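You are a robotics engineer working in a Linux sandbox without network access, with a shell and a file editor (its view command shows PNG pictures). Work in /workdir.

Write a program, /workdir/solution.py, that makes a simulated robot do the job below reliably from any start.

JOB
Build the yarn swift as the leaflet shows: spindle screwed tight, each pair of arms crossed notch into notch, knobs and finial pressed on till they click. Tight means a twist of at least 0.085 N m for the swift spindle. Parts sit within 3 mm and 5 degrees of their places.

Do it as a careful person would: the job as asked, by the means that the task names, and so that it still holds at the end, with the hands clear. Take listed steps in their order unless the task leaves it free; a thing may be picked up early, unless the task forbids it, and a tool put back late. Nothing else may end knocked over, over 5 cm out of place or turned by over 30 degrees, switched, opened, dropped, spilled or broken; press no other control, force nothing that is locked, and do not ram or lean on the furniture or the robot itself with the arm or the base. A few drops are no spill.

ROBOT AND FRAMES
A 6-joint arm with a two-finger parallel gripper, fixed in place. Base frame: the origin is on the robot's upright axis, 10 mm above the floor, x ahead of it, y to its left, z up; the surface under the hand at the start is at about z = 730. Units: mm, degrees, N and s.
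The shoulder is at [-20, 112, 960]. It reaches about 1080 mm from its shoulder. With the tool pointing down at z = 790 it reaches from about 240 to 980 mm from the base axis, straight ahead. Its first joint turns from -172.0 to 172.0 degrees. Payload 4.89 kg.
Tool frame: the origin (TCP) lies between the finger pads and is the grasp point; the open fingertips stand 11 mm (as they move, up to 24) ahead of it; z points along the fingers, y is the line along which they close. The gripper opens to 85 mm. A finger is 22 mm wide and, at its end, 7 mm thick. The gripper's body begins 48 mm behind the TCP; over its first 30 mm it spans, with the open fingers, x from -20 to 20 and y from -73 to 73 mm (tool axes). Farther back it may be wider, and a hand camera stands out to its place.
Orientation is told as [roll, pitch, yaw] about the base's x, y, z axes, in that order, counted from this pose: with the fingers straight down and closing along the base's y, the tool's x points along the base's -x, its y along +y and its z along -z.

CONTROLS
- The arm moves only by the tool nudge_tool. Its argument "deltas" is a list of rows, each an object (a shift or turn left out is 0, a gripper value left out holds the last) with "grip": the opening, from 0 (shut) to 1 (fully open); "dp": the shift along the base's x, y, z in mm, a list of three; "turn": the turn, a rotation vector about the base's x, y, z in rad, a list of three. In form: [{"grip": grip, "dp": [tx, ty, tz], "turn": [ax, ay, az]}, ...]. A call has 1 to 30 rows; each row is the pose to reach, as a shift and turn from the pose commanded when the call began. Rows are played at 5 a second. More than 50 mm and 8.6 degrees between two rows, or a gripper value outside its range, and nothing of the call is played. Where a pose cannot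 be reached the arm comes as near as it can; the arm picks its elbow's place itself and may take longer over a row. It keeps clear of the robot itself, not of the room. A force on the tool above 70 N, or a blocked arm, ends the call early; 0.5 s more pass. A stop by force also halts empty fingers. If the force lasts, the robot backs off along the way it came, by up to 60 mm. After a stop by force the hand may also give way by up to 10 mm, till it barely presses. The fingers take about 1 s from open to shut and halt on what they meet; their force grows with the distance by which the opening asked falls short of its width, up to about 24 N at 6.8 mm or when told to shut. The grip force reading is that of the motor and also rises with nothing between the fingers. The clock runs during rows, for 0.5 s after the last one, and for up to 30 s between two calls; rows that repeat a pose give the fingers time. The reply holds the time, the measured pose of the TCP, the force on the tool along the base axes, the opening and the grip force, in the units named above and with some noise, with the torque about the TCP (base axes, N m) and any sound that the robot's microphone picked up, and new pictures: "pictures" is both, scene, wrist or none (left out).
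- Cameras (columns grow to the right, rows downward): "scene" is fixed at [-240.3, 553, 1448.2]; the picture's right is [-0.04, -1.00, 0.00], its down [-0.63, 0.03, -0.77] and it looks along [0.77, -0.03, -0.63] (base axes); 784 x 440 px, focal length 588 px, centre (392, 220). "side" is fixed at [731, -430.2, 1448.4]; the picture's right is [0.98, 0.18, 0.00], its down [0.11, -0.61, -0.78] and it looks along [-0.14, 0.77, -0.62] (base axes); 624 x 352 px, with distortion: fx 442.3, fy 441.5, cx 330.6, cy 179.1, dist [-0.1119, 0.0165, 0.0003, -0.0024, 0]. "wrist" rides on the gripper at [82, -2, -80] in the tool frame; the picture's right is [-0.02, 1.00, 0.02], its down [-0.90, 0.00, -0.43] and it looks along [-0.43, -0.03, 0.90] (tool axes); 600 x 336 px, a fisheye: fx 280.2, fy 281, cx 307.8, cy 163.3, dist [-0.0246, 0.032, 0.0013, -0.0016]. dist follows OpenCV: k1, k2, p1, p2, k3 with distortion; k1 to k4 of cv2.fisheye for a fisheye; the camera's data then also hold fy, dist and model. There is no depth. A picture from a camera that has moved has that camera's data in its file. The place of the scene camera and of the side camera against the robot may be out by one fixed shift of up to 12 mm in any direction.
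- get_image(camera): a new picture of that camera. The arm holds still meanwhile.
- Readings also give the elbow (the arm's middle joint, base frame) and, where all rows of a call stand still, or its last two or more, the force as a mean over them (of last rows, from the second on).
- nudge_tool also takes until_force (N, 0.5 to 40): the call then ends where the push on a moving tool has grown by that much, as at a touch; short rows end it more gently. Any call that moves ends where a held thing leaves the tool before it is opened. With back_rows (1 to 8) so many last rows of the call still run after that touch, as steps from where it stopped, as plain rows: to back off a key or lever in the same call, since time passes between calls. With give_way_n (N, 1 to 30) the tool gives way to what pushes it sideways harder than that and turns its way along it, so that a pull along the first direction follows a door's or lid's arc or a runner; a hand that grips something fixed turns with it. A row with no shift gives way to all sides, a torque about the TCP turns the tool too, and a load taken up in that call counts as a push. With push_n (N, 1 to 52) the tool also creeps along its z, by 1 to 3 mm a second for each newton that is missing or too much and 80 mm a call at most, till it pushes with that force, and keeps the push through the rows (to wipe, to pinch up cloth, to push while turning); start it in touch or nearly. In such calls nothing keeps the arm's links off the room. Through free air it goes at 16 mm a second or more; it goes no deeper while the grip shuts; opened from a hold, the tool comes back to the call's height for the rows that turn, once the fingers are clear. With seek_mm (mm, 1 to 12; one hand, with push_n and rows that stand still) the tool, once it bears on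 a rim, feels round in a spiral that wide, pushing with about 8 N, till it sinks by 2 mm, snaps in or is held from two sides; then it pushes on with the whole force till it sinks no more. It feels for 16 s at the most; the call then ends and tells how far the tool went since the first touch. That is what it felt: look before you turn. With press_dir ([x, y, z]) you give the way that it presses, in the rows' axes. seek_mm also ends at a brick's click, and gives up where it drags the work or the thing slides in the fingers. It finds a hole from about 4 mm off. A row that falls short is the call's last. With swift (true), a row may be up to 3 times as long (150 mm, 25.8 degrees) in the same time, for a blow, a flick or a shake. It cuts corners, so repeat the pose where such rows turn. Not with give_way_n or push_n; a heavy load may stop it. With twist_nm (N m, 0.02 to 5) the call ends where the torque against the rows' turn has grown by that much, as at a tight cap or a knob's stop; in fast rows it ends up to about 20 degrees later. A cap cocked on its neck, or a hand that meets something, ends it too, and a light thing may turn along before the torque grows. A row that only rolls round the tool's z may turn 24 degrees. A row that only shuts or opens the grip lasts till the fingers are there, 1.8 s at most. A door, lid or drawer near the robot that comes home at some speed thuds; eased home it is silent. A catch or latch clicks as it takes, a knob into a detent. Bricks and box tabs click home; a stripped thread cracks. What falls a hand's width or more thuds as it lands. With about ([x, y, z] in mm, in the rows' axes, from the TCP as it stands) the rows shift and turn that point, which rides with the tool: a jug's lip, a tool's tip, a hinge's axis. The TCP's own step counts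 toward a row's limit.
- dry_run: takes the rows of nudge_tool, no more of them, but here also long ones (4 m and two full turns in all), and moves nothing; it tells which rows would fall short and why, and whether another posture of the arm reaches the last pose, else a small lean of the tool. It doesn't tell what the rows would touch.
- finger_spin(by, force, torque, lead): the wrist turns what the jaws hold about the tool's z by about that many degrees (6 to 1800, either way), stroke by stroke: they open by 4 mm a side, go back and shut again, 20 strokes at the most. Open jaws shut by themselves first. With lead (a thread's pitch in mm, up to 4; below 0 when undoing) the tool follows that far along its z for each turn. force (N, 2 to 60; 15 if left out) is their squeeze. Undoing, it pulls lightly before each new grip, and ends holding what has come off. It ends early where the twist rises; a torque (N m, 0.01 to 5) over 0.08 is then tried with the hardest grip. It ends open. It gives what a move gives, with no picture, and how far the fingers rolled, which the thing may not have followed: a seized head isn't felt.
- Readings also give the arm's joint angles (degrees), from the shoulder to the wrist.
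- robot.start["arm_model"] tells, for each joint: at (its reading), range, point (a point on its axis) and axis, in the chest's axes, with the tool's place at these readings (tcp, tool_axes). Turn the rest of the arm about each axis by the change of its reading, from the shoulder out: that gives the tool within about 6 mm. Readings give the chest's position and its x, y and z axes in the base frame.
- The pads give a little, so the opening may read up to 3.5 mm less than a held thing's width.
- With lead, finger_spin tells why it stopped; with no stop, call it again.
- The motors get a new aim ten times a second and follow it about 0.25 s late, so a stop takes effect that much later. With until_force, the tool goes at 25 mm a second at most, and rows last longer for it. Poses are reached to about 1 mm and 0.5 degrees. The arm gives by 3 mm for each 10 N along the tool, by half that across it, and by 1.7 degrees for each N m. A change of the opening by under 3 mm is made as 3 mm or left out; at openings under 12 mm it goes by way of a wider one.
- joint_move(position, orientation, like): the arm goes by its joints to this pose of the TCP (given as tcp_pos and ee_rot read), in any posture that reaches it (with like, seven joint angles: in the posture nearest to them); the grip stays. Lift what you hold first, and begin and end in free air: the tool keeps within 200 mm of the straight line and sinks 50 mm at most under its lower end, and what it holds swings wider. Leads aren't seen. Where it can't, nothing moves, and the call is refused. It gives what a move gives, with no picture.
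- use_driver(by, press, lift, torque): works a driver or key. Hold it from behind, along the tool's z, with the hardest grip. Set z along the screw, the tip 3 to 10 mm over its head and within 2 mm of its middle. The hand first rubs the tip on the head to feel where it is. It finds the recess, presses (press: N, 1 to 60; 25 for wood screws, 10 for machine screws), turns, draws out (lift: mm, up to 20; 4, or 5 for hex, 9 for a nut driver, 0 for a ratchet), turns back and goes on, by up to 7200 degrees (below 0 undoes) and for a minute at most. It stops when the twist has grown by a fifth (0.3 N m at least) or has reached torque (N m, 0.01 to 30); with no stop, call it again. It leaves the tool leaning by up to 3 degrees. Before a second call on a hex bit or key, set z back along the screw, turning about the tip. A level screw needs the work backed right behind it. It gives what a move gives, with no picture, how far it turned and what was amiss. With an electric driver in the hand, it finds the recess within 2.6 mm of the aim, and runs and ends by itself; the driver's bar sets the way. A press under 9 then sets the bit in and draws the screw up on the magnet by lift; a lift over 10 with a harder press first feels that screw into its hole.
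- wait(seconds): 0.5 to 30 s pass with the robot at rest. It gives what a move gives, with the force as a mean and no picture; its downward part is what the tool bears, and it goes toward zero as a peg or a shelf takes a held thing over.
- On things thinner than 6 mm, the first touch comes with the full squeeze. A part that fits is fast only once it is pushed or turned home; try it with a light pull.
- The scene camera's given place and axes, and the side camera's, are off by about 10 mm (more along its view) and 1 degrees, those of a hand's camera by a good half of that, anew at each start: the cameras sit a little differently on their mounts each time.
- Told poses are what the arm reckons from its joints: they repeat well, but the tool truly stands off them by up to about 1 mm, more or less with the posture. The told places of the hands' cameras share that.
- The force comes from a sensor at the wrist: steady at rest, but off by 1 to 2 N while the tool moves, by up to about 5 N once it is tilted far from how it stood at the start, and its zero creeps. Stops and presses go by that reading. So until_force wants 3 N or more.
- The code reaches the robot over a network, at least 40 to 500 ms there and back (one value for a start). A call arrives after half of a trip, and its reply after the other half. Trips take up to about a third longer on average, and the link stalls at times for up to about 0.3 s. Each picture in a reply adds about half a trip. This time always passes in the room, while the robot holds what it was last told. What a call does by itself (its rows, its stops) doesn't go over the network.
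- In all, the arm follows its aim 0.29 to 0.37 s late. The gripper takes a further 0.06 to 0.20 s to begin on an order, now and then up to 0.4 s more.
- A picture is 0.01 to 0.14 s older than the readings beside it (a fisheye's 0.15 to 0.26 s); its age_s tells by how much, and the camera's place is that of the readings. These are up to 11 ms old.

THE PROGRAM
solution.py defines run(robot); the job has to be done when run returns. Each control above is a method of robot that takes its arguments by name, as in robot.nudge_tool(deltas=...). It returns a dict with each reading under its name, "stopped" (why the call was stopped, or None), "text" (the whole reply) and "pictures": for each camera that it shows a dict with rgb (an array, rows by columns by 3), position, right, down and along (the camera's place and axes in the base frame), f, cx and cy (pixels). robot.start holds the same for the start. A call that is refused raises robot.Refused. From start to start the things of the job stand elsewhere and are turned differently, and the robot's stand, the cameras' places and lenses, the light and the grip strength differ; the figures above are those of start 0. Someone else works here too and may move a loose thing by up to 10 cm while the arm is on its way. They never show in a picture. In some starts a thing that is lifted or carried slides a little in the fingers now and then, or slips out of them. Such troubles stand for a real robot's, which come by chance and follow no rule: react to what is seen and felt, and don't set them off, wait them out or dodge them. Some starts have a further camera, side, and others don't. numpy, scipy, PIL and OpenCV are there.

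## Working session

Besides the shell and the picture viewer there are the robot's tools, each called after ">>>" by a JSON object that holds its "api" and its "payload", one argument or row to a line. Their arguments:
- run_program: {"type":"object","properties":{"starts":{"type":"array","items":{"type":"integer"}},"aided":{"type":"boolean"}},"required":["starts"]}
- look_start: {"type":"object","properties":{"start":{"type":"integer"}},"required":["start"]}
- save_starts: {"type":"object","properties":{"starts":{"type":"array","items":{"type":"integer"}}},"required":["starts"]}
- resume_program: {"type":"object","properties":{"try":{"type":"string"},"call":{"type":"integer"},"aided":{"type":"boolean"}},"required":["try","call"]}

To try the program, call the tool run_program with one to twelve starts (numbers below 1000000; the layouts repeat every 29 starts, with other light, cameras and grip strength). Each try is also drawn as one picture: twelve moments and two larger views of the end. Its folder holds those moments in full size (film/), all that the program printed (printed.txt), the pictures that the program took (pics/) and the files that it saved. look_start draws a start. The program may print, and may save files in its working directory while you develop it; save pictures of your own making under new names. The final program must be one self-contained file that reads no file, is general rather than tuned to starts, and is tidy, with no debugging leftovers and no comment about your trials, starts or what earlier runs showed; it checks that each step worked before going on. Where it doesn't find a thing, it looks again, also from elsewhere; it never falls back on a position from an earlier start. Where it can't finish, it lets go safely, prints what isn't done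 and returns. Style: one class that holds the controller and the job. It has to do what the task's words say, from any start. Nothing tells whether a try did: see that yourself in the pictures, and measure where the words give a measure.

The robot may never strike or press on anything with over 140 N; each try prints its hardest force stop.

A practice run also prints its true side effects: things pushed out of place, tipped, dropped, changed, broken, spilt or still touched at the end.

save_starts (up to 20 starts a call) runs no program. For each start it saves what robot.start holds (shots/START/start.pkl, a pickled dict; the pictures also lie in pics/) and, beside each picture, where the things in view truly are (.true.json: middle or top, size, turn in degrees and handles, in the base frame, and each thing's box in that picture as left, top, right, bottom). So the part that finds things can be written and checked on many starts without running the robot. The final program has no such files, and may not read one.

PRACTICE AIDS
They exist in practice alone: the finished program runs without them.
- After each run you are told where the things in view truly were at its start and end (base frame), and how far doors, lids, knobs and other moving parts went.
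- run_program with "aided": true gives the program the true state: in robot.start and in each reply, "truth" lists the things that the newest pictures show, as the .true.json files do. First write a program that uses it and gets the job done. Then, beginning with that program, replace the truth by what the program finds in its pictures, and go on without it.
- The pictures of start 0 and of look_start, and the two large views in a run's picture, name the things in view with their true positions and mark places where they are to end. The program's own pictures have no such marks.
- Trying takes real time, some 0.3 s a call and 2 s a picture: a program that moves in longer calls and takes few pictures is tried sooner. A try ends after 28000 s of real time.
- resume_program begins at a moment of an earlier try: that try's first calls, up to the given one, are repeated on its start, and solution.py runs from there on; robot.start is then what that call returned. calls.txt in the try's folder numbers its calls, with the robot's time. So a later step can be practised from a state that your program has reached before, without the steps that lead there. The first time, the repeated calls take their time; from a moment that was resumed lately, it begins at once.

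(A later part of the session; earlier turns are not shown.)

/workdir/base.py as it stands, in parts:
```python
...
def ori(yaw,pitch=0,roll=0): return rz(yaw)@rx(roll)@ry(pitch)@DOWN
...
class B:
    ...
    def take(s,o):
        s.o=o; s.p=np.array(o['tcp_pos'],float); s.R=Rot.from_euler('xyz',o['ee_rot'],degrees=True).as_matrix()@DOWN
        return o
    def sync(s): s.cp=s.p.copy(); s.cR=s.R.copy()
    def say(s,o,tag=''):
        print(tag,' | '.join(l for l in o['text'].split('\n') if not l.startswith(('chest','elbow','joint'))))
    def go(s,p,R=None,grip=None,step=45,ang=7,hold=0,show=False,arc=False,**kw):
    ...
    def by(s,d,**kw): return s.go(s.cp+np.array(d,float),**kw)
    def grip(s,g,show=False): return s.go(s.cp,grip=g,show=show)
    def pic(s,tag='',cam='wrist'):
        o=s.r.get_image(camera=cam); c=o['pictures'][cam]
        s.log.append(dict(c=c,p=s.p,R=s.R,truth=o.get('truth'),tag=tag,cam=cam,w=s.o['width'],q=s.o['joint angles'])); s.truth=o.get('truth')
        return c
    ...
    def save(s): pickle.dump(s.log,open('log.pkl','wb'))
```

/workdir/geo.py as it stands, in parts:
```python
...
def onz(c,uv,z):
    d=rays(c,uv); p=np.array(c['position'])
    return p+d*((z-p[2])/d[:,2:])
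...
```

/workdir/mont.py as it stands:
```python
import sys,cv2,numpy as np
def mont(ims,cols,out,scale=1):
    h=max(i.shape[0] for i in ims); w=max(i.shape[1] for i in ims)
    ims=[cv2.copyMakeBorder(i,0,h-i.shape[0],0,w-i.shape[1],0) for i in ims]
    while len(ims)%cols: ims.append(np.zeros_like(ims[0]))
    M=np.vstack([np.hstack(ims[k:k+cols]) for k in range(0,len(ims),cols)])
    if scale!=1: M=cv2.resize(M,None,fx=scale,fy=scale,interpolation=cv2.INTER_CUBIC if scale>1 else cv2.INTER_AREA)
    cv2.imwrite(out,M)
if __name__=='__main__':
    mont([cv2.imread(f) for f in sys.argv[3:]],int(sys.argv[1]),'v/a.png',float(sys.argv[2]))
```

View /workdir/v/a.png

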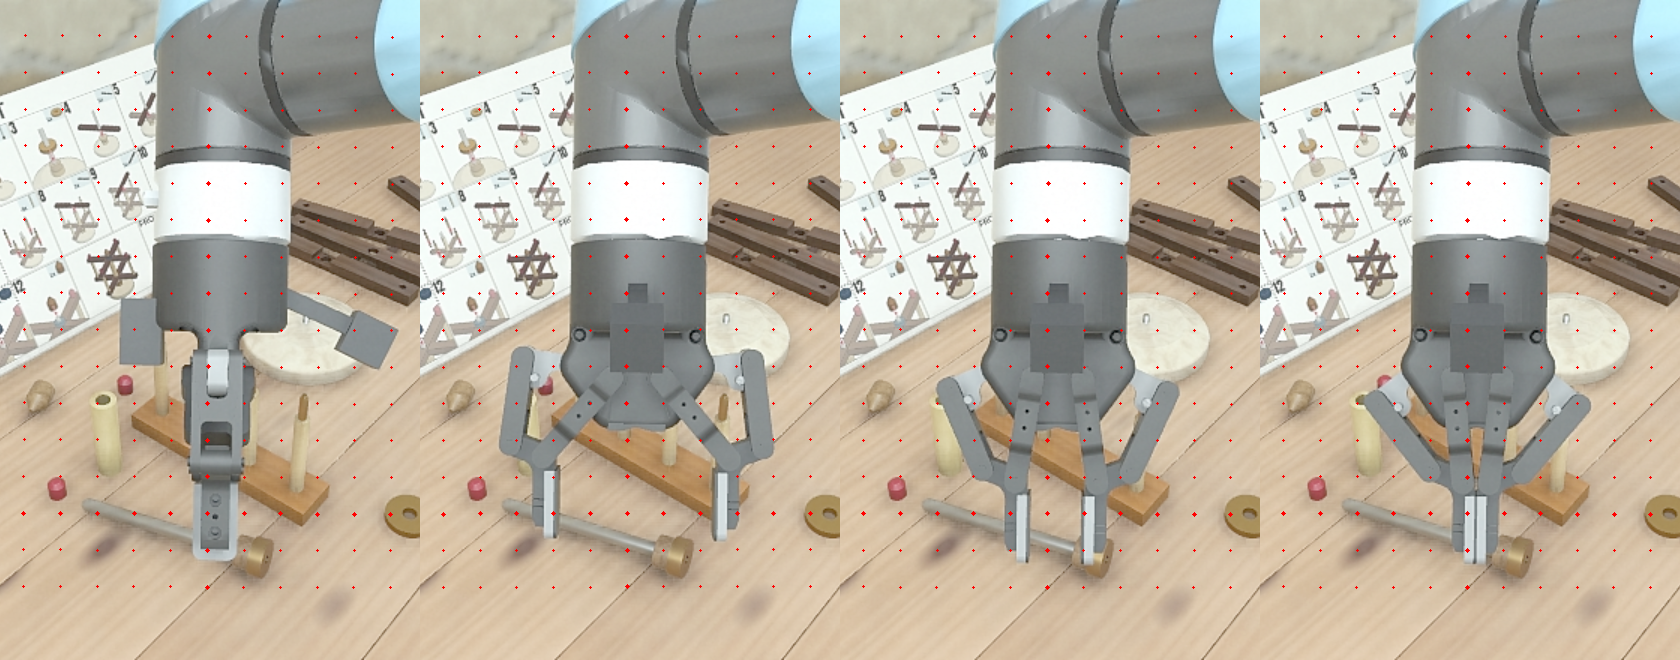

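View /workdir/v/b.png

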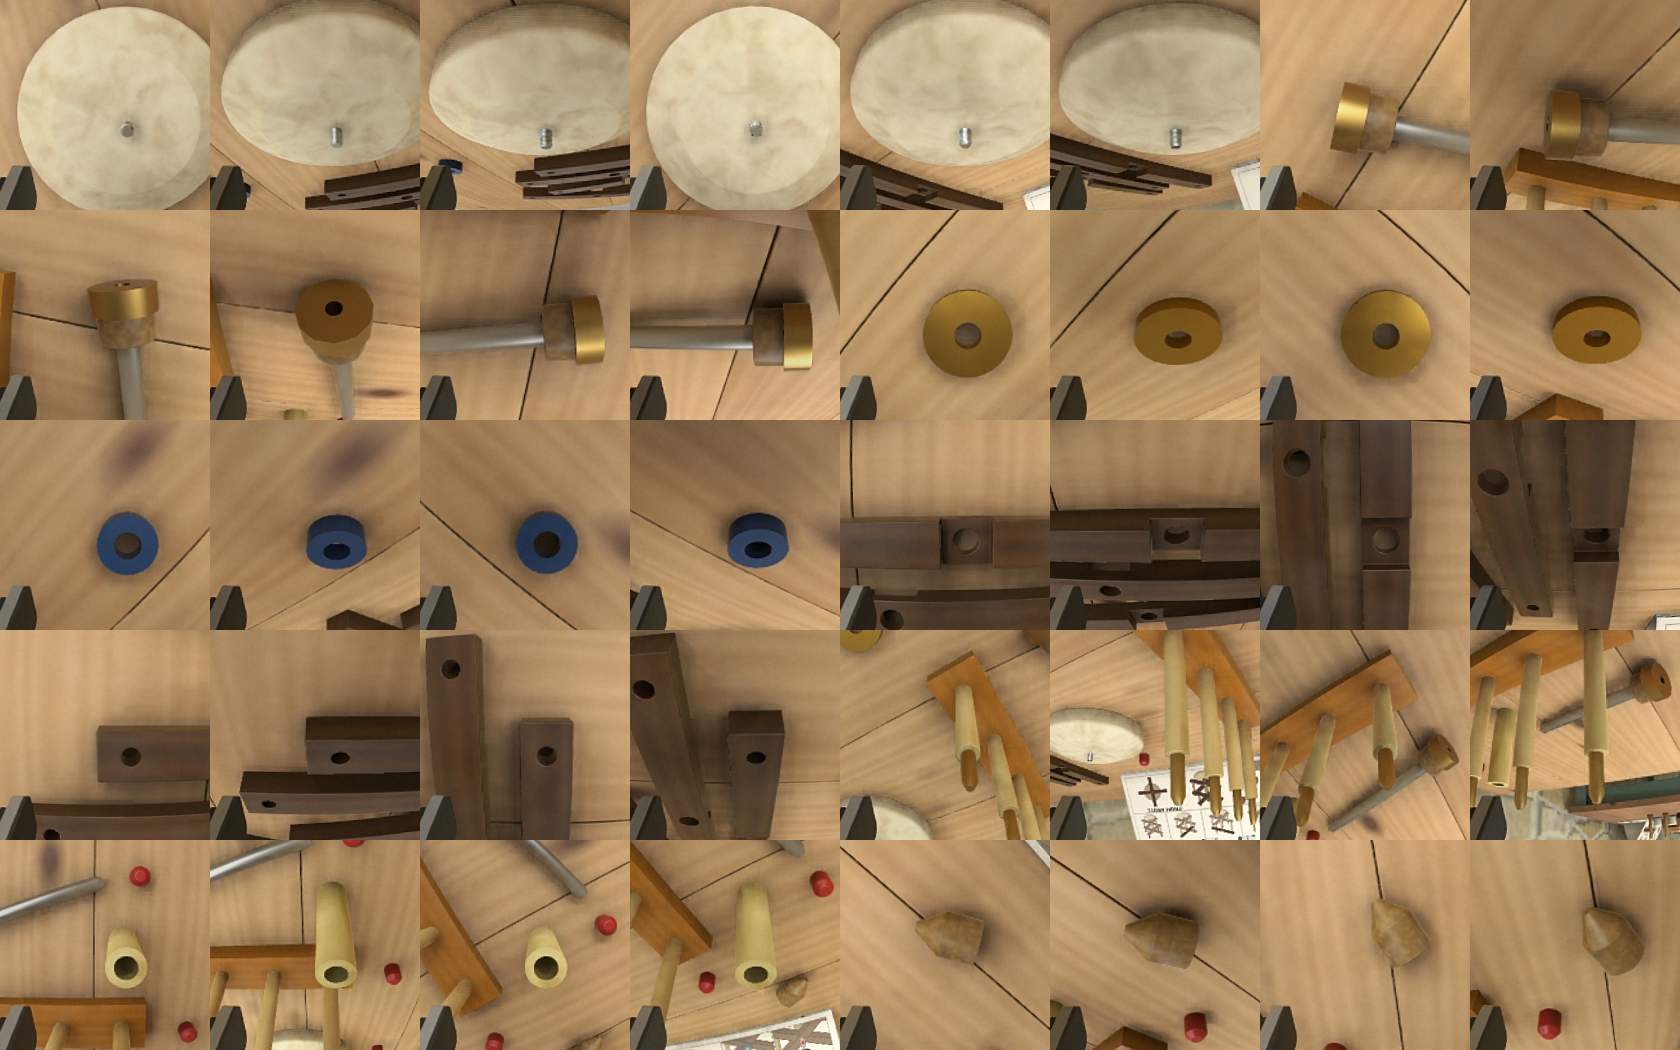

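```bash
cd /workdir
python3 -c "
import pickle
from mont import *
L=pickle.load(open('runs/004_start0/log.pkl','rb'))
W=[l for l in L if l['cam']=='wrist' and l['tag'][0]!='g']
def crop(i,x,y,h,g=1):
    im=W[i]['c']['rgb'][60+y-h:60+y+h,200+x-h:200+x+h,::-1]
    im=(255*(im/255.)**g).astype('uint8')
    return cv2.resize(im,(320,320),interpolation=cv2.INTER_CUBIC)
mont([crop(2,125,138,20),crop(9,125,110,50,.7),crop(11,150,125,45,.7),crop(20,127,122,40,.5),crop(23,125,120,40,.5),crop(31,125,145,40),crop(37,113,100,45),crop(32,110,45,45),crop(37,145,187,22),crop(25,130,127,25,.5)],5,'v/a.png')
"
```

```text
(no output)
```

View /workdir/v/a.png

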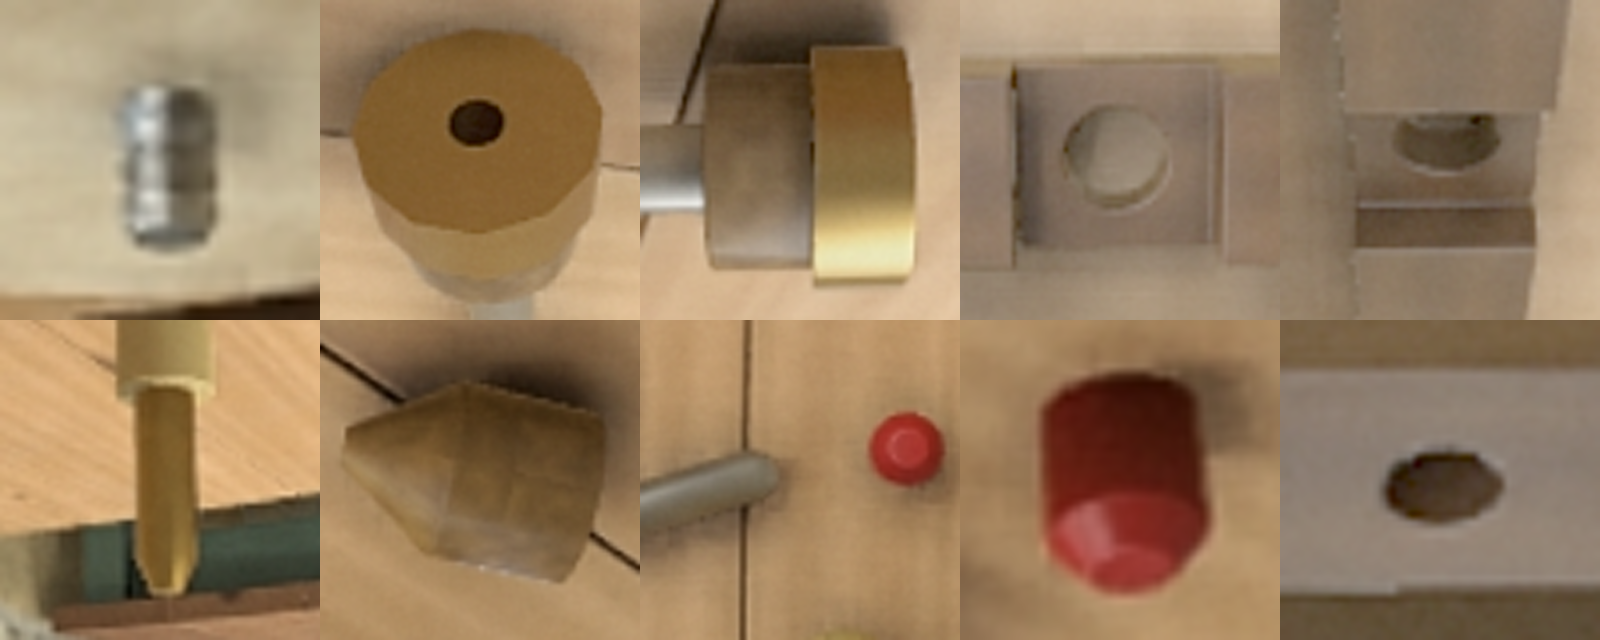

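```bash
cd /workdir; mkdir -p src; cat > src/a_head.py <<'E'
"""Builds the yarn swift from the parts that lie on the table.

Lengths are in mm, forces in N, and angles in degrees unless they belong to a rotation vector.
"""
import itertools
from functools import lru_cache
from types import SimpleNamespace as Record

import cv2
import numpy as np
from scipy import ndimage
from scipy.spatial.transform import Rotation

X, Y, UP = np.eye(3)
TOOL_DOWN = np.diag([-1.0, 1.0, -1.0])

# Round parts at scale 1, as (radius, height) from the underside round to the top.
PROFILES = {
    "foot": [(0, 0), (80, 0), (80, 22), (60, 30), (3.8, 30), (3.8, 45.2), (2.8, 46.5), (0, 46.5)],
    "spindle": [(0, 17), (4.2, 17), (4.2, 0), (18.6, 0), (18.6, 16), (16, 16), (16, 34),
                (6.5, 34), (6.5, 194), (2.5, 201), (0, 201)],
    "ring": [(7.2, 0), (25, 0), (25, 8), (7.2, 8)],
    "collar": [(7.2, 0), (17, 0), (17, 12), (7.2, 12)],
    "sleeve": [(7.2, 0), (13.5, 0), (13.5, 100), (7.2, 100)],
    "stave": [(0, 0), (2.5, 0), (4.5, 4), (4.5, 14), (7.5, 14), (7.5, 114), (4.5, 114),
              (4.5, 139), (2, 146), (0, 146)],
    "knob": [(0, 14), (5, 14), (5, 0), (9.5, 0), (9.5, 16), (5, 21), (0, 21)],
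    "finial": [(0, 14), (7, 14), (7, 0), (15, 0), (15, 20), (2.5, 38), (0, 38)],
}
ARM = Record(half=140.0, side=14.0, high=18.0, notch=15.0, bore=7.2, hole=5.0, reach=122.0)
RACK = Record(half=118.0, side=24.0, high=18.0, pitch=60.0)
E
cat > src/b_shapes.py <<'E'


def unit(v):
    return v / np.maximum(np.linalg.norm(v, axis=-1, keepdims=True), 1e-9)


def turn(axis, degrees):
    return cv2.Rodrigues(np.asarray(axis, float) * np.radians(degrees))[0]


def twist(vector):
    return cv2.Rodrigues(np.array(vector, float))[0]


def twist_of(matrix):
    return Rotation.from_matrix(matrix).as_rotvec()


def swing(a, b):
    """The smallest rotation that takes the direction a to the direction b."""
    axis = np.cross(a, b)
    return twist(unit(axis) * np.arctan2(np.linalg.norm(axis), a @ b))


def angle(a, b):
    return np.degrees(np.arctan2(np.linalg.norm(np.cross(a, b)), a @ b))


def heading(v):
    return np.degrees(np.arctan2(v[1], v[0]))


def wrap(degrees, period=360.0):
    return (degrees + period / 2) % period - period / 2


def apart(a, b):
    return np.linalg.norm((np.asarray(a)[..., :2] - np.asarray(b)[..., :2]), axis=-1)


@lru_cache(None)
def bounds(kind):
    if kind in PROFILES:
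        radius, high = np.max(PROFILES[kind], axis=0)
        return np.array([[-radius, -radius, 0], [radius, radius, high]], float)
    box = ARM if kind == "arm" else RACK
    return np.array([[-box.half, -box.side, 0], [box.half, box.side, box.high]])


@lru_cache(None)
def section(kind):
    """Signed distance to a round part's profile, four cells to the mm, with 4 mm of border."""
    radius, _, high = bounds(kind)[1]
    solid = np.zeros((int(4 * high) + 33, int(4 * radius) + 17), np.uint8)
    cv2.fillPoly(solid, [np.round(4 * (np.array(PROFILES[kind]) + [0, 4])).astype(np.int32)], 1)
    return (ndimage.distance_transform_edt(1 - solid) - ndimage.distance_transform_edt(solid)) / 4


def box_distance(points, low, high):
    over = np.maximum(low - points, points - high)
    return np.linalg.norm(np.maximum(over, 0), axis=-1) + np.minimum(over.max(axis=-1), 0)


def inside(kind, points, depth):
    """Which points, given in the part's own frame, lie that deep in its material."""
    x, y, z = np.abs(points[..., 0]), points[..., 1], points[..., 2]
    if kind in PROFILES:
        field = section(kind)
        rows = np.clip(4 * z + 16.5, 0, field.shape[0] - 1).astype(int)
        cols = np.minimum(4 * np.hypot(x, y) + 0.5, field.shape[1] - 1).astype(int)
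        return field[rows, cols] < -depth
    half, side, high = bounds(kind)[1] - depth
    solid = (x < half) & (np.abs(y) < side) & (z < high) & (z > depth)
    if kind == "arm":
        solid &= (x > ARM.notch + depth) | (z < ARM.high / 2 - depth)
        solid &= np.hypot(x, y) > ARM.bore + depth
        solid &= np.hypot(x - ARM.reach, y) > ARM.hole + depth
    return solid


@lru_cache(None)
def creases(kind):
    """Points on a part's sharp edges, with the edge's direction and its two faces' normals."""
    found = []

    def circle(centre, radius, first, second):
        around = np.linspace(0, 2 * np.pi, int(12 + 1.2 * radius), endpoint=False)
        out = np.c_[np.cos(around), np.sin(around), 0 * around]
        found.append([centre + radius * out, np.cross(UP, out),
                      first[0] * out + first[1] * UP, second[0] * out + second[1] * UP])

    def line(a, b, first, second):
        count = 3 + int(np.linalg.norm(b - a) / 7)
        points = a + np.outer((np.arange(count) + 0.5) / count, b - a)
        found.append([points] + [np.tile(v, (count, 1)) for v in (unit(b - a), first, second)])

    def corners(polygon):
        polygon = np.array(polygon, float)
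        ahead = np.roll(polygon, -1, axis=0)
        normals = unit(ahead - polygon)[:, ::-1] * [1, -1]
        return zip(polygon, ahead, np.roll(normals, 1, axis=0), normals)

    if kind in PROFILES:
        for (radius, high), _, before, after in corners(PROFILES[kind]):
            if radius > 0:
                circle(high * UP, radius, before, after)
        return np.concatenate(found, axis=1)
    half, side, high = bounds(kind)[1]
    polygon = [(-half, high), (-half, 0), (half, 0), (half, high)]
    if kind == "arm":
        polygon += [(ARM.notch, high), (ARM.notch, high / 2),
                    (-ARM.notch, high / 2), (-ARM.notch, high)]
        for x, radius, top in ((0, ARM.bore, high / 2), (ARM.reach, ARM.hole, high),
                               (-ARM.reach, ARM.hole, high)):
            circle(x * X, radius, (-1, 0), (0, -1))
            circle(x * X + top * UP, radius, (-1, 0), (0, 1))
    for corner in corners(polygon):
        a, b, before, after = (v[0] * X + v[1] * UP for v in corner)
        line(a - side * Y, a + side * Y, before, after)
        for way in (Y, -Y):
            line(a + side * way, b + side * way, after, way)
    return np.concatenate(found, axis=1)


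def contour(kind, eye):
    """Edges that face an eye in the part's frame: points, directions, and outward normals.

    The normal is zero where the part lies on both sides of the edge.
    """
    points, along, first, second = creases(kind)
    sight = unit(eye - points)
    a, b = (first * sight).sum(1), (second * sight).sum(1)
    rim = a * b < 0
    fold = (np.minimum(a, b) > 0.2) & ((first * second).sum(1) < 0.5)
    keep = rim | fold
    found = [[points[keep], along[keep], (unit(first + second) * rim[:, None])[keep]]]
    profile = np.array(PROFILES.get(kind, []), float)
    for (r0, h0), (r1, h1) in zip(profile[:-1], profile[1:]):
        if h1 <= h0:
            continue
        cosine = (r0 + (r1 - r0) * (eye[2] - h0) / (h1 - h0)) / max(np.hypot(*eye[:2]), 1e-6)
        if abs(cosine) >= 1:
            continue
        count = 1 + int(min((h1 - h0) / 1.7, 8 + (h1 - h0) / 8))
        share = (np.arange(count) + 0.5) / count
        for way in (1, -1):
            around = np.arctan2(eye[1], eye[0]) + way * np.arccos(cosine)
            out = np.array([np.cos(around), np.sin(around), 0])
            run = (r1 - r0) * out + (h1 - h0) * UP
            found.append([r0 * out + h0 * UP + np.outer(share, run), np.tile(unit(run), (count, 1)),
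                          np.tile(unit((h1 - h0) * out - (r1 - r0) * UP), (count, 1))])
    return np.concatenate(found, axis=1)


def screened(kind, points, eye):
    """Which points the part hides from the eye, all in the part's frame."""
    low, high = bounds(kind)
    ray = eye - points + 1e-9
    a, b = (low - points) / ray, (high - points) / ray
    enter = np.maximum(np.minimum(a, b).max(1), 0)
    leave = np.minimum(np.maximum(a, b).min(1), 1)
    hit = enter < leave
    if hit.any():
        steps = enter[hit, None] + (leave - enter)[hit, None] * np.linspace(0.02, 0.98, 25) ** 1.5
        marched = points[hit, None] + steps[..., None] * ray[hit, None]
        hit[hit] = inside(kind, marched, 0.45).any(1)
    return hit
E
cat > fitdev.py <<'E'
exec(open('src/a_head.py').read()); exec(open('src/b_shapes.py').read())
import pickle
def mkview(c):
    A=np.array([c['right'],c['down'],c['along']]).T
    return Record(img=c['rgb'].astype(np.float32),rgb=c['rgb'],p0=np.array(c['position']),R0=Rotation.from_matrix(A).as_matrix(),c=c)
def setmount(v,m): v.p=v.p0+v.R0@m[:3]; v.R=v.R0@twist(m[3:])
def project(v,P):
    q=(P-v.p)@v.R; r=np.hypot(q[...,0],q[...,1])+1e-9; t=np.arctan2(r,q[...,2]); k=v.c['dist']; t2=t*t
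    d=t*(1+t2*(k[0]+t2*(k[1]+t2*(k[2]+t2*k[3]))))/r
    return np.stack([v.c['cx']+v.c['f']*d*q[...,0],v.c['cy']+v.c['fy']*d*q[...,1]],-1)
def sample(img,uv): return cv2.remap(img,uv.astype(np.float32),None,cv2.INTER_LINEAR)
def edges(v,b,s,reach):
    eye=(v.p-b.p)@b.R/s
    P,T,N=contour(b.kind,eye); ok=~screened(b.kind,P,eye)
    if b.kind=='stave': ok&=P[:,2]>15
    W=b.p+s*P@b.R.T; uv=project(v,W); t=unit(project(v,W+0.1*T@b.R.T)-uv); n=t[:,::-1]*[1,-1]
    ok&=(uv[:,0]>60)&(uv[:,0]<540)&(uv[:,1]>6)&(uv[:,1]<330)&((uv[:,1]<218)|((uv[:,0]>245)&(uv[:,0]<415)))
    if ok.sum()<5: return None
    P,W,uv,n,N=P[ok],W[ok],uv[ok],n[ok],N[ok]
    off=np.arange(-reach-1.5,reach+1.51,0.5)
    S=sample(v.img,uv[:,None]+off[None,:,None]*n[:,None])
    G=np.linalg.norm(S[:,4:]+S[:,3:-1]-S[:,1:-3]-S[:,:-4],axis=2)/2; off=off[2:-2]
    Gw=G*np.exp(-0.5*(off/reach)**2); pk=np.zeros_like(G,bool); pk[:,1:-1]=(G[:,1:-1]>=G[:,2:])&(G[:,1:-1]>G[:,:-2])
    i=np.clip((Gw*pk).argmax(1),1,len(off)-2); a=np.arange(len(i)); g0,g1,g2=G[a,i-1],G[a,i],G[a,i+1]
    d=off[i]+0.25*np.clip((g0-g2)/np.minimum(g0-2*g1+g2,-1e-6),-1,1)
    w=pk[a,i]*np.clip((g1-5)/20,0,1)
    g=np.stack([((project(v,W+0.1*e)-uv)*n).sum(1)*10 for e in np.eye(3)],1)
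    return Record(P=P,W=W,uv=uv,n=n,d=d,w=w,g=g,rim=np.abs(N).sum(1)>0)
if __name__=='__main__':
    L=pickle.load(open('runs/004_start0/log.pkl','rb'))
    V=[mkview(l['c']) for l in L if l['cam']=='wrist' and l['tag'][0]!='g']
    B=lambda k,p,R=np.eye(3):Record(kind=k,p=np.array(p,float),R=R)
    Rs=turn(UP,66)@turn(Y,94)
    Bs=[B('foot',[618,411,730]),B('ring',[335,332,730]),B('collar',[604,184,730]),B('sleeve',[413,645,730]),B('stave',[362,447,734]),B('stave',[401,494,734]),B('arm',[795,362,730],turn(UP,49)),B('arm',[802,294,748],turn(UP,49)@turn(X,180)),B('knob',[376,698,730]),B('knob',[536,634,730]),B('spindle',np.array([315,576,743])-101.5*Rs[:,2],Rs)]
    m=np.zeros(6); s=1.012
    for it,reach in enumerate([14,12,10,8,6,4,3,3,12,10,8,6,4,3,2,2,2,2]):
        if it==8:
            Rf=turn(UP,172)@turn(Y,90); Bs.append(B('finial',np.array([505,714,745])-17*Rf[:,2],Rf))
        for v in V: setmount(v,m)
        n=7+6*len(Bs); H=np.eye(n)*1e-3; y=np.zeros(n); E={}; tot=[]
        for j,b in enumerate(Bs):
            for k,v in enumerate(V):
                if np.linalg.norm(v.p-b.p)>320: continue
                e=edges(v,b,s,reach if it<8 or b.kind=='finial' else 2)
                if e is None: continue
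                E[j,k]=e
                J=np.c_[-e.g@v.R,-np.cross(e.W-v.p,e.g)@v.R,((e.W-b.p)*e.g).sum(1)*0,e.g,np.cross(e.W-b.p,e.g)]
                w=e.w/(1+(e.d/((reach if it<8 or b.kind=='finial' else 2)*0.3))**2); ix=np.r_[0:7,7+6*j:13+6*j]
                H[np.ix_(ix,ix)]+=J.T@(J*w[:,None]); y[ix]+=J.T@(w*e.d); tot.append(e.d[e.w>.5])
            for a in (3,4,5): H[7+6*j+a,7+6*j+a]+=1e12 if a<5 and b.kind not in('spindle','finial') else 1e3
        x=np.linalg.solve(H,y); m+=x[:6]
        for j,b in enumerate(Bs): b.p=b.p+x[7+6*j:10+6*j]; b.R=twist(x[10+6*j:13+6*j])@b.R
    print(m[:3].round(2),np.degrees(m[3:]).round(2),np.median(np.abs(np.concatenate(tot))))
    for j,b in enumerate(Bs):
        print(b.kind,b.p.round(2),b.R[:,2].round(3))
        if b.kind in PROFILES:
            pr=np.array(PROFILES[b.kind],float); rows=[];ds=[];ws=[]
            for (jj,k),e in E.items():
                if jj!=j: continue
                rh=np.c_[np.hypot(e.P[:,0],e.P[:,1]),e.P[:,2]]; gl=e.g@b.R*s; gr=(gl*unit(e.P*[1,1,0])).sum(1)
                for q,a,c,d,w in zip(rh,gr,gl,e.d,e.w):
                    for i in range(len(pr)-1):
                        u=pr[i+1]-pr[i]; t=np.clip((q-pr[i])@u/(u@u),0,1)
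                        if np.linalg.norm(pr[i]+t*u-q)<1e-4:
                            r=np.zeros(pr.shape); r[i]=np.array([a,c[2]])*(1-t); r[i+1]=np.array([a,c[2]])*t; rows.append(np.r_[r.ravel(),c[:2]]); ds.append(d); ws.append(w); break
            J=np.array(rows);d=np.array(ds);w0=np.array(ws);x=np.zeros(J.shape[1])
            for _ in range(10):
                w=w0/(1+((d-J@x)/0.4)**2); x=np.linalg.solve(J.T@(J*w[:,None])+np.eye(len(x))*1,J.T@(w*d))
            print('    ',(pr+x[:-2].reshape(-1,2)).round(1).tolist())
        else:
            P=np.concatenate([e.P for (jj,k),e in E.items() if jj==j]);g=np.concatenate([e.g for (jj,k),e in E.items() if jj==j])@b.R*s
            d=np.concatenate([e.d for (jj,k),e in E.items() if jj==j]);w0=np.concatenate([e.w for (jj,k),e in E.items() if jj==j])
            ax=np.abs(P[:,0]); sx=np.sign(P[:,0]); I=np.isclose; hq=P*[1,1,0]-np.outer(sx,X)*ARM.reach; hole=I(np.linalg.norm(hq,axis=1),ARM.hole)
            J=np.c_[I(ax,ARM.half)*sx*g[:,0],I(abs(P[:,1]),ARM.side)*np.sign(P[:,1])*g[:,1],I(P[:,2],18)*g[:,2],I(ax,ARM.notch)*sx*g[:,0],I(np.hypot(P[:,0],P[:,1]),ARM.bore)*(unit(P*[1,1,0])*g).sum(1),hole*(unit(hq)*g).sum(1),hole*sx*g[:,0],I(P[:,2],9)*g[:,2],g];x=np.zeros(11)
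            for _ in range(10):
                w=w0/(1+((d-J@x)/0.4)**2); x=np.linalg.solve(J.T@(J*w[:,None])+np.eye(len(x))*1,J.T@(w*d))
            print('   ',(x[:8]+np.r_[list(vars(ARM).values()),9]).round(2))
    from mont import mont
    ims=[]
    for k in (2,7,9,22,28,31,33,37):
        im=cv2.resize(V[k].rgb[:,:,::-1].copy(),None,fx=2,fy=2,interpolation=cv2.INTER_CUBIC)
        for (j,kk),e in E.items():
            if kk==k:
                for u in e.uv*2+0.5: im[int(round(u[1])),int(round(u[0]))]=(0,255,0)
        ims.append(im[150:510,440:820])
    mont(ims,4,'v/a.png')
E
time python3 fitdev.py
```

```text
[-3.48  1.23  2.95] [-0.31  0.06  0.35] 0.3794376775622368
foot [618.25 410.91 728.77] [-0.  0.  1.]
     [[-0.0, -0.0], [79.7, -0.1], [79.4, 21.7], [60.1, 30.4], [3.6, 30.2], [4.0, 45.5], [2.7, 46.2], [0.0, 46.5]]
ring [335.42 332.31 730.26] [-0. -0.  1.]
     [[7.7, -0.1], [24.9, -0.0], [24.9, 7.9], [7.5, 8.0]]
collar [604.14 183.54 730.15] [ 0. -0.  1.]
     [[7.7, -0.1], [16.7, -0.1], [16.9, 12.0], [7.5, 12.1]]
sleeve [413.   644.71 730.01] [-0. -0.  1.]
     [[7.2, 0.0], [13.4, -0.1], [13.5, 100.0], [7.8, 99.9]]
stave [362.26 447.1  735.4 ] [0. 0. 1.]
     [[0.0, 0.0], [2.5, 0.0], [4.5, 4.0], [4.5, 14.0], [7.4, 14.0], [7.5, 114.0], [4.3, 114.5], [4.5, 139.0], [1.8, 145.3], [0.0, 146.0]]
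stave [400.6  494.07 735.83] [0. 0. 1.]
     [[0.0, 0.0], [2.5, 0.0], [4.5, 4.0], [4.5, 14.0], [7.5, 14.0], [7.4, 114.0], [4.4, 114.1], [4.4, 139.2], [1.4, 145.5], [0.0, 146.0]]
arm [795.34 361.39 729.91] [0. 0. 1.]
    [139.56  13.86  17.26  14.91   7.69   5.03 121.78   8.29]
arm [802.05 293.81 748.  ] [ 0. -0. -1.]
    [139.53  13.87  17.3   14.97   7.67   4.93 121.84   8.14]
knob [376.12 697.65 730.05] [ 0. -0.  1.]
     [[0.0, 14.0], [5.0, 14.0], [5.0, -0.0], [9.2, -0.1], [9.3, 15.9], [5.0, 21.1], [0.0, 21.0]]
knob [536.06 633.95 729.89] [-0.  0.  1.]
     [[0.0, 14.0], [5.0, 14.0], [5.0, -0.0], [9.0, 0.1], [9.3, 16.3], [5.1, 21.1], [0.0, 21.0]]
spindle [273.35 483.74 750.02] [ 0.413  0.909 -0.062]
     [[0.0, 17.0], [4.2, 17.0], [4.2, 0.0], [18.7, 0.0], [18.4, 14.8], [16.1, 15.4], [15.2, 34.3], [6.9, 34.2], [6.8, 195.0], [3.4, 200.7], [0.0, 201.0]]
finial [521.5  713.15 749.6 ] [-0.956  0.285  0.076]
     [[0.0, 14.0], [7.0, 14.0], [7.0, -0.0], [14.7, 0.2], [15.0, 19.8], [2.5, 37.8], [0.0, 38.0]]
real	0m2.973s
user	0m3.061s
sys	0m0.169s
```

View /workdir/v/a.png

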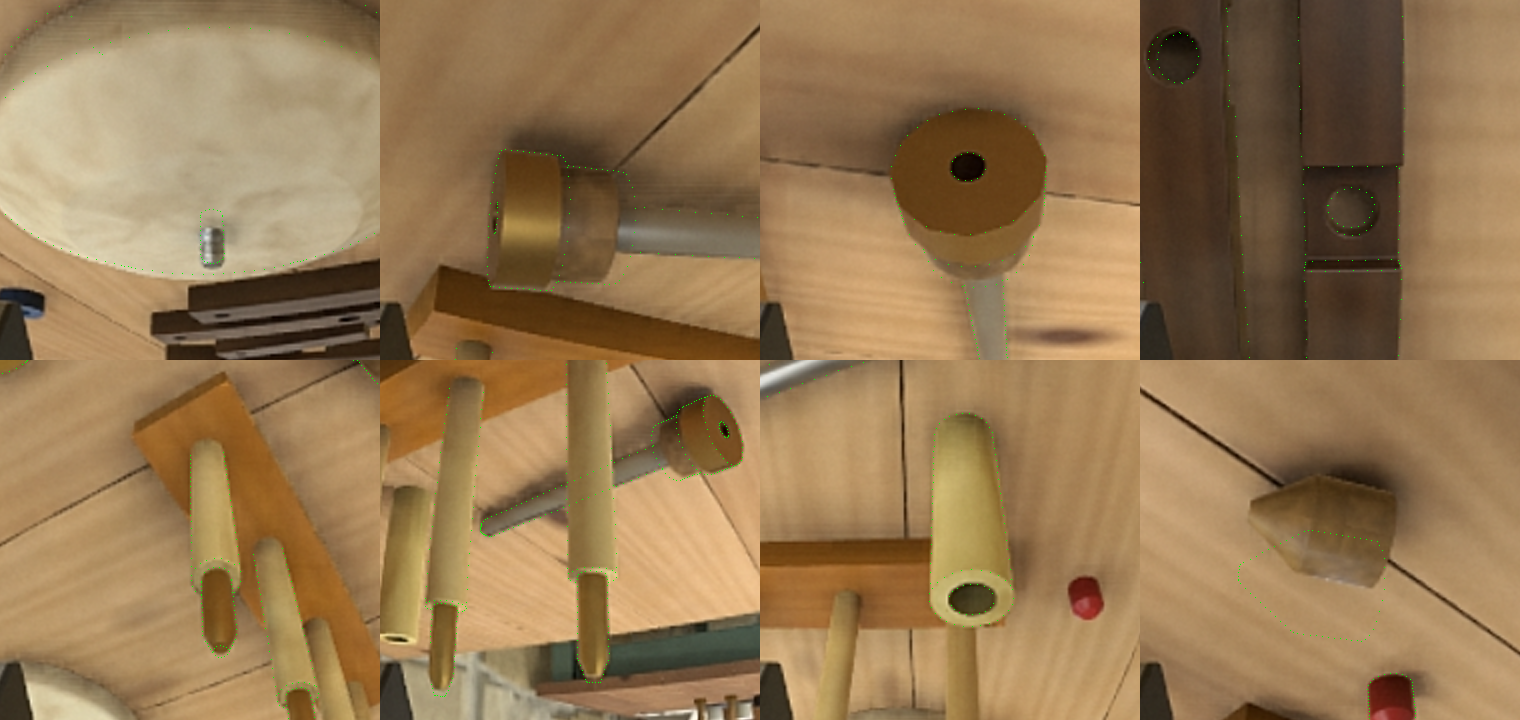

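```bash
cd /workdir; python3 - <<'E'
import re
s=open('src/a_head.py').read()
i=s.index('PROFILES = {')
s=s[:i]+'''PROFILES = {
    "foot": [(0, 0), (79.6, 0), (79.6, 22), (58, 32), (4, 32), (4, 45.5), (3, 46.7), (0, 46.7)],
    "spindle": [(0, 15), (4.2, 15), (4.2, 0), (18.6, 0), (18.6, 14), (15.6, 14), (15.6, 32),
                (6.9, 32), (6.9, 195), (3.5, 200.5), (0, 200.5)],
    "ring": [(7.6, 0), (24.9, 0), (24.9, 8), (7.6, 8)],
    "collar": [(7.6, 0), (16.9, 0), (16.9, 12), (7.6, 12)],
    "sleeve": [(7.7, 0), (13.4, 0), (13.4, 100), (7.7, 100)],
    "stave": [(0, 0), (2.5, 0), (4.4, 4), (4.4, 15), (7.4, 15), (7.4, 115), (4.4, 115),
              (4.4, 139.5), (1.7, 146), (0, 146)],
    "knob": [(0, 14), (5, 14), (5, 0), (9.3, 0), (9.3, 16), (5, 21), (0, 21)],
    "finial": [(0, 14), (7, 14), (7, 0), (14.7, 0), (14.7, 20), (2.5, 38), (0, 38)],
}
ARM = Record(half=139.8, side=13.9, high=18.0, notch=15.0, bore=7.7, hole=5.0, reach=122.0)
RACK = Record(half=118.0, side=24.0, high=18.0, pitch=60.0)
'''
open('src/a_head.py','w').write(s)
f=open('fitdev.py').read()
f=f.replace("Rf=turn(UP,172)@turn(Y,90); Bs.append(B('finial',np.array([505,714,745])-17*Rf[:,2],Rf))","import geo; v=V[36]; c=dict(v.c,position=v.p,right=v.R[:,0],down=v.R[:,1],along=v.R[:,2]); q=geo.onz(c,[(277,150),(340,162)],745); Rf=turn(UP,heading(q[0]-q[1]))@turn(Y,90); Bs.append(B('finial',q[1],Rf)); Bs.append(B('rack',[419.5,517.5,730],turn(UP,50.8)))")
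f=f.replace("b.kind=='finial'","b.kind in('finial','rack')").replace("I(ax,ARM.half)","I(ax,bounds(b.kind)[1,0])").replace("ARM.side)*np","bounds(b.kind)[1,1])*np").replace("I(P[:,2],18)","I(P[:,2],bounds(b.kind)[1,2])").replace("list(vars(ARM).values()),9]","bounds(b.kind)[1],list(vars(ARM).values())[3:],9]").replace("4,3,2,2,2,2]","4,3,2,2,2,2,2,2,2,2,2,2,2,2]").replace("(2,7,9,22,28,31,33,37)","(2,7,28,37)")
open('fitdev.py','w').write(f)
E
python3 fitdev.py
```

```text
[-3.44  1.09  3.12] [-0.33  0.05  0.35] 0.31761279702186584
foot [618.33 410.8  728.97] [-0.  0.  1.]
     [[-0.0, -0.0], [79.6, 0.4], [79.3, 21.6], [58.1, 32.8], [3.7, 32.3], [4.0, 45.6], [3.5, 47.5], [0.0, 46.7]]
ring [335.37 332.3  730.11] [-0.  0.  1.]
     [[7.8, -0.1], [24.9, 0.0], [24.9, 8.0], [7.5, 8.0]]
collar [604.11 183.6  730.  ] [ 0. -0.  1.]
     [[7.8, -0.2], [16.7, -0.0], [16.9, 12.0], [7.5, 12.1]]
sleeve [413.01 644.72 729.8 ] [ 0. -0.  1.]
     [[7.7, -0.0], [13.4, -0.1], [13.5, 100.1], [7.8, 99.9]]
stave [362.27 447.11 734.71] [0. 0. 1.]
     [[0.0, 0.0], [2.5, 0.0], [4.4, 4.0], [4.4, 15.0], [7.4, 15.0], [7.4, 114.8], [4.4, 115.1], [4.5, 139.6], [2.1, 145.2], [0.0, 146.0]]
stave [400.54 494.07 734.76] [0. 0. 1.]
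     [[0.0, 0.0], [2.5, 0.0], [4.4, 4.0], [4.4, 15.0], [7.5, 15.0], [7.4, 114.9], [4.4, 115.0], [4.4, 139.8], [2.1, 145.2], [0.0, 146.0]]
arm [795.17 361.33 729.83] [0. 0. 1.]
    [139.52  13.84  17.27  14.92   7.72   5.02 121.75   8.28]
arm [801.87 293.81 747.93] [ 0. -0. -1.]
    [139.49  13.83  17.33  14.99   7.68   4.93 121.84   8.13]
knob [376.14 697.64 729.86] [ 0. -0.  1.]
     [[0.0, 14.0], [5.0, 14.0], [5.0, 0.0], [9.2, -0.1], [9.3, 15.9], [5.0, 21.2], [0.0, 21.0]]
knob [535.96 634.14 729.9 ] [0. 0. 1.]
     [[0.0, 14.0], [5.0, 14.0], [5.0, -0.0], [9.0, -0.1], [9.3, 16.2], [5.0, 21.0], [0.0, 21.0]]
spindle [273.36 483.72 749.97] [ 0.412  0.909 -0.065]
     [[0.0, 15.0], [4.2, 15.0], [4.2, -0.0], [18.6, -0.0], [18.5, 14.1], [15.9, 14.3], [15.4, 30.2], [6.9, 31.7], [6.9, 195.5], [4.1, 200.3], [0.0, 200.5]]
finial [525.01 728.45 743.38] [-0.958  0.286 -0.011]
     [[0.0, 14.0], [7.0, 14.0], [7.0, -0.0], [14.2, -0.0], [14.0, 20.8], [3.0, 37.9], [0.0, 38.0]]
rack [421.45 520.34 729.85] [0. 0. 1.]
    [118.01  24.95  19.73  15.     7.7    5.   122.     9.  ]
```

View /workdir/v/a.png

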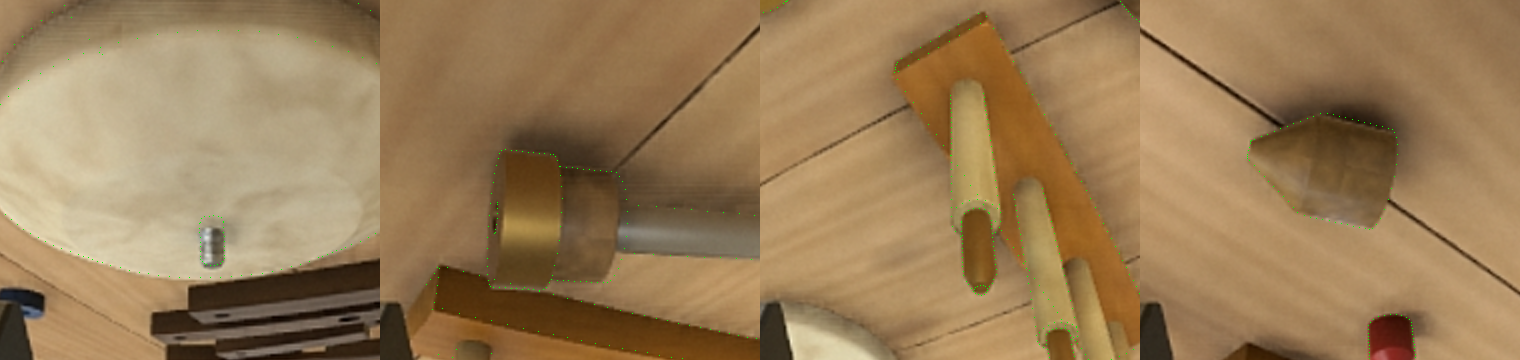

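```bash
cd /workdir; python3 - <<'E'
s=open('src/a_head.py').read()
s=s.replace("(79.6, 22), (58, 32), (4, 32), (4, 45.5), (3, 46.7), (0, 46.7)","(79.6, 21), (58, 32), (4, 33), (4, 45.5), (3, 46.7), (0, 46.7)").replace("(15.6, 32),\n                (6.9, 32), (6.9, 195), (3.5, 200.5)","(15.6, 30),\n                (6.9, 30), (6.9, 195.5), (4.2, 200.4)").replace("(0, 200.5)","(0, 200.4)").replace("(4.4, 139.5), (1.7, 146), (0, 146)","(4.4, 140), (2.2, 145.3), (0, 145.3)").replace("(14.7, 0), (14.7, 20), (2.5, 38)","(14, 0), (14, 21), (3, 38)").replace("half=118.0, side=24.0, high=18.0","half=114.6, side=25.0, high=19.8").replace("half=139.8","half=139.6").replace("reach=122.0","reach=121.8")
open('src/a_head.py','w').write(s)
E
cat >> base.py <<'E'
    def wait(s,tag='wait',t=0.5):
        s.say(s.take(s.r.wait(seconds=t)),tag); return s.o
    def aim(s,pt,target,R=None,tol=0.25):
        R=s.cR if R is None else R; pt=np.array(pt,float)
        s.go(target-R@pt,R,hold=1)
        for k in range(4):
            e=target-(s.p+s.R@pt)
            if np.linalg.norm(e[:2])<tol: break
            s.by(e*[1,1,0],hold=1)
        print('aim',k,e.round(2),np.degrees(Rot.from_matrix(s.R@R.T).as_rotvec()).round(2))
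    def local(s,P): return s.R.T@(np.array(P)-s.p)
    def at(s,pt): return (s.p+s.R@pt).round(2)
    def tr(s,name):
        print('TRUE',[(t['centre'],t['yaw'],t['tilt']) for t in s.truth if name in t['name']])
S=1.012
FOOT=np.array([618.3,410.8,730])
E
cat base.py > solution.py; cat >> solution.py <<'E'
def run(robot):
    b=B(robot)
    p0=np.array([273.36,483.72,749.97]); a=np.array([0.412,0.909,-0.065])
    R=ori(65.6,45); g=p0+a*65; pt=np.array([-2,0,12.])
    b.over(g-R@pt+UP*60,R); b.grip(40)
    b.aim(pt,g,R); b.grip(0,show='grip'); base=b.local(p0); ax=b.R.T@a
    b.by([0,0,100],step=20); b.wait(); b.pic('held'); b.tr('spindle')
    spot=np.array([500,250,730.]); R=ori(30,-48.7)
    b.over(spot+UP*10-R@base,R); b.aim(base,spot+UP*5,R); b.wait(); b.pic('held'); b.tr('spindle'); print(b.at(base+ax*101.4),b.R@ax)
    b.by([0,0,-10],step=1,until_force=4,show='down'); print(b.at(base)); b.wait()
    b.grip(45); b.pic(); b.tr('spindle'); spot=b.at(base); spot[2]=730
    b.by(-R[:,2]*60); b.go([b.cp[0],b.cp[1],1000]); R=ori(30)
    b.go(spot+UP*260,R); b.pic(); b.tr('spindle'); b.aim([0,0,0],spot+UP*188,R); b.grip(0,show='grip'); base=b.local(spot)
    b.by([0,0,70],step=20); b.aim(base,FOOT+UP*52,R); b.wait(); b.pic('over'); b.tr('spindle')
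    b.by([0,0,-15],step=1,until_force=4,show='down'); print(b.at(base)); b.wait(); b.pic(); b.tr('spindle')
    for k in range(3):
        o=b.take(robot.finger_spin(by=1800,force=20,torque=0.12,lead=1.25)); b.sync(); b.say(o,'spin'); b.pic(); b.tr('spindle'); b.tr('foot')
        if 'twist' in o['text']: break
    b.grip(50); b.by([0,0,80]); b.pic(); b.tr('spindle')
    b.save()
E
```

```text
(no output)
```

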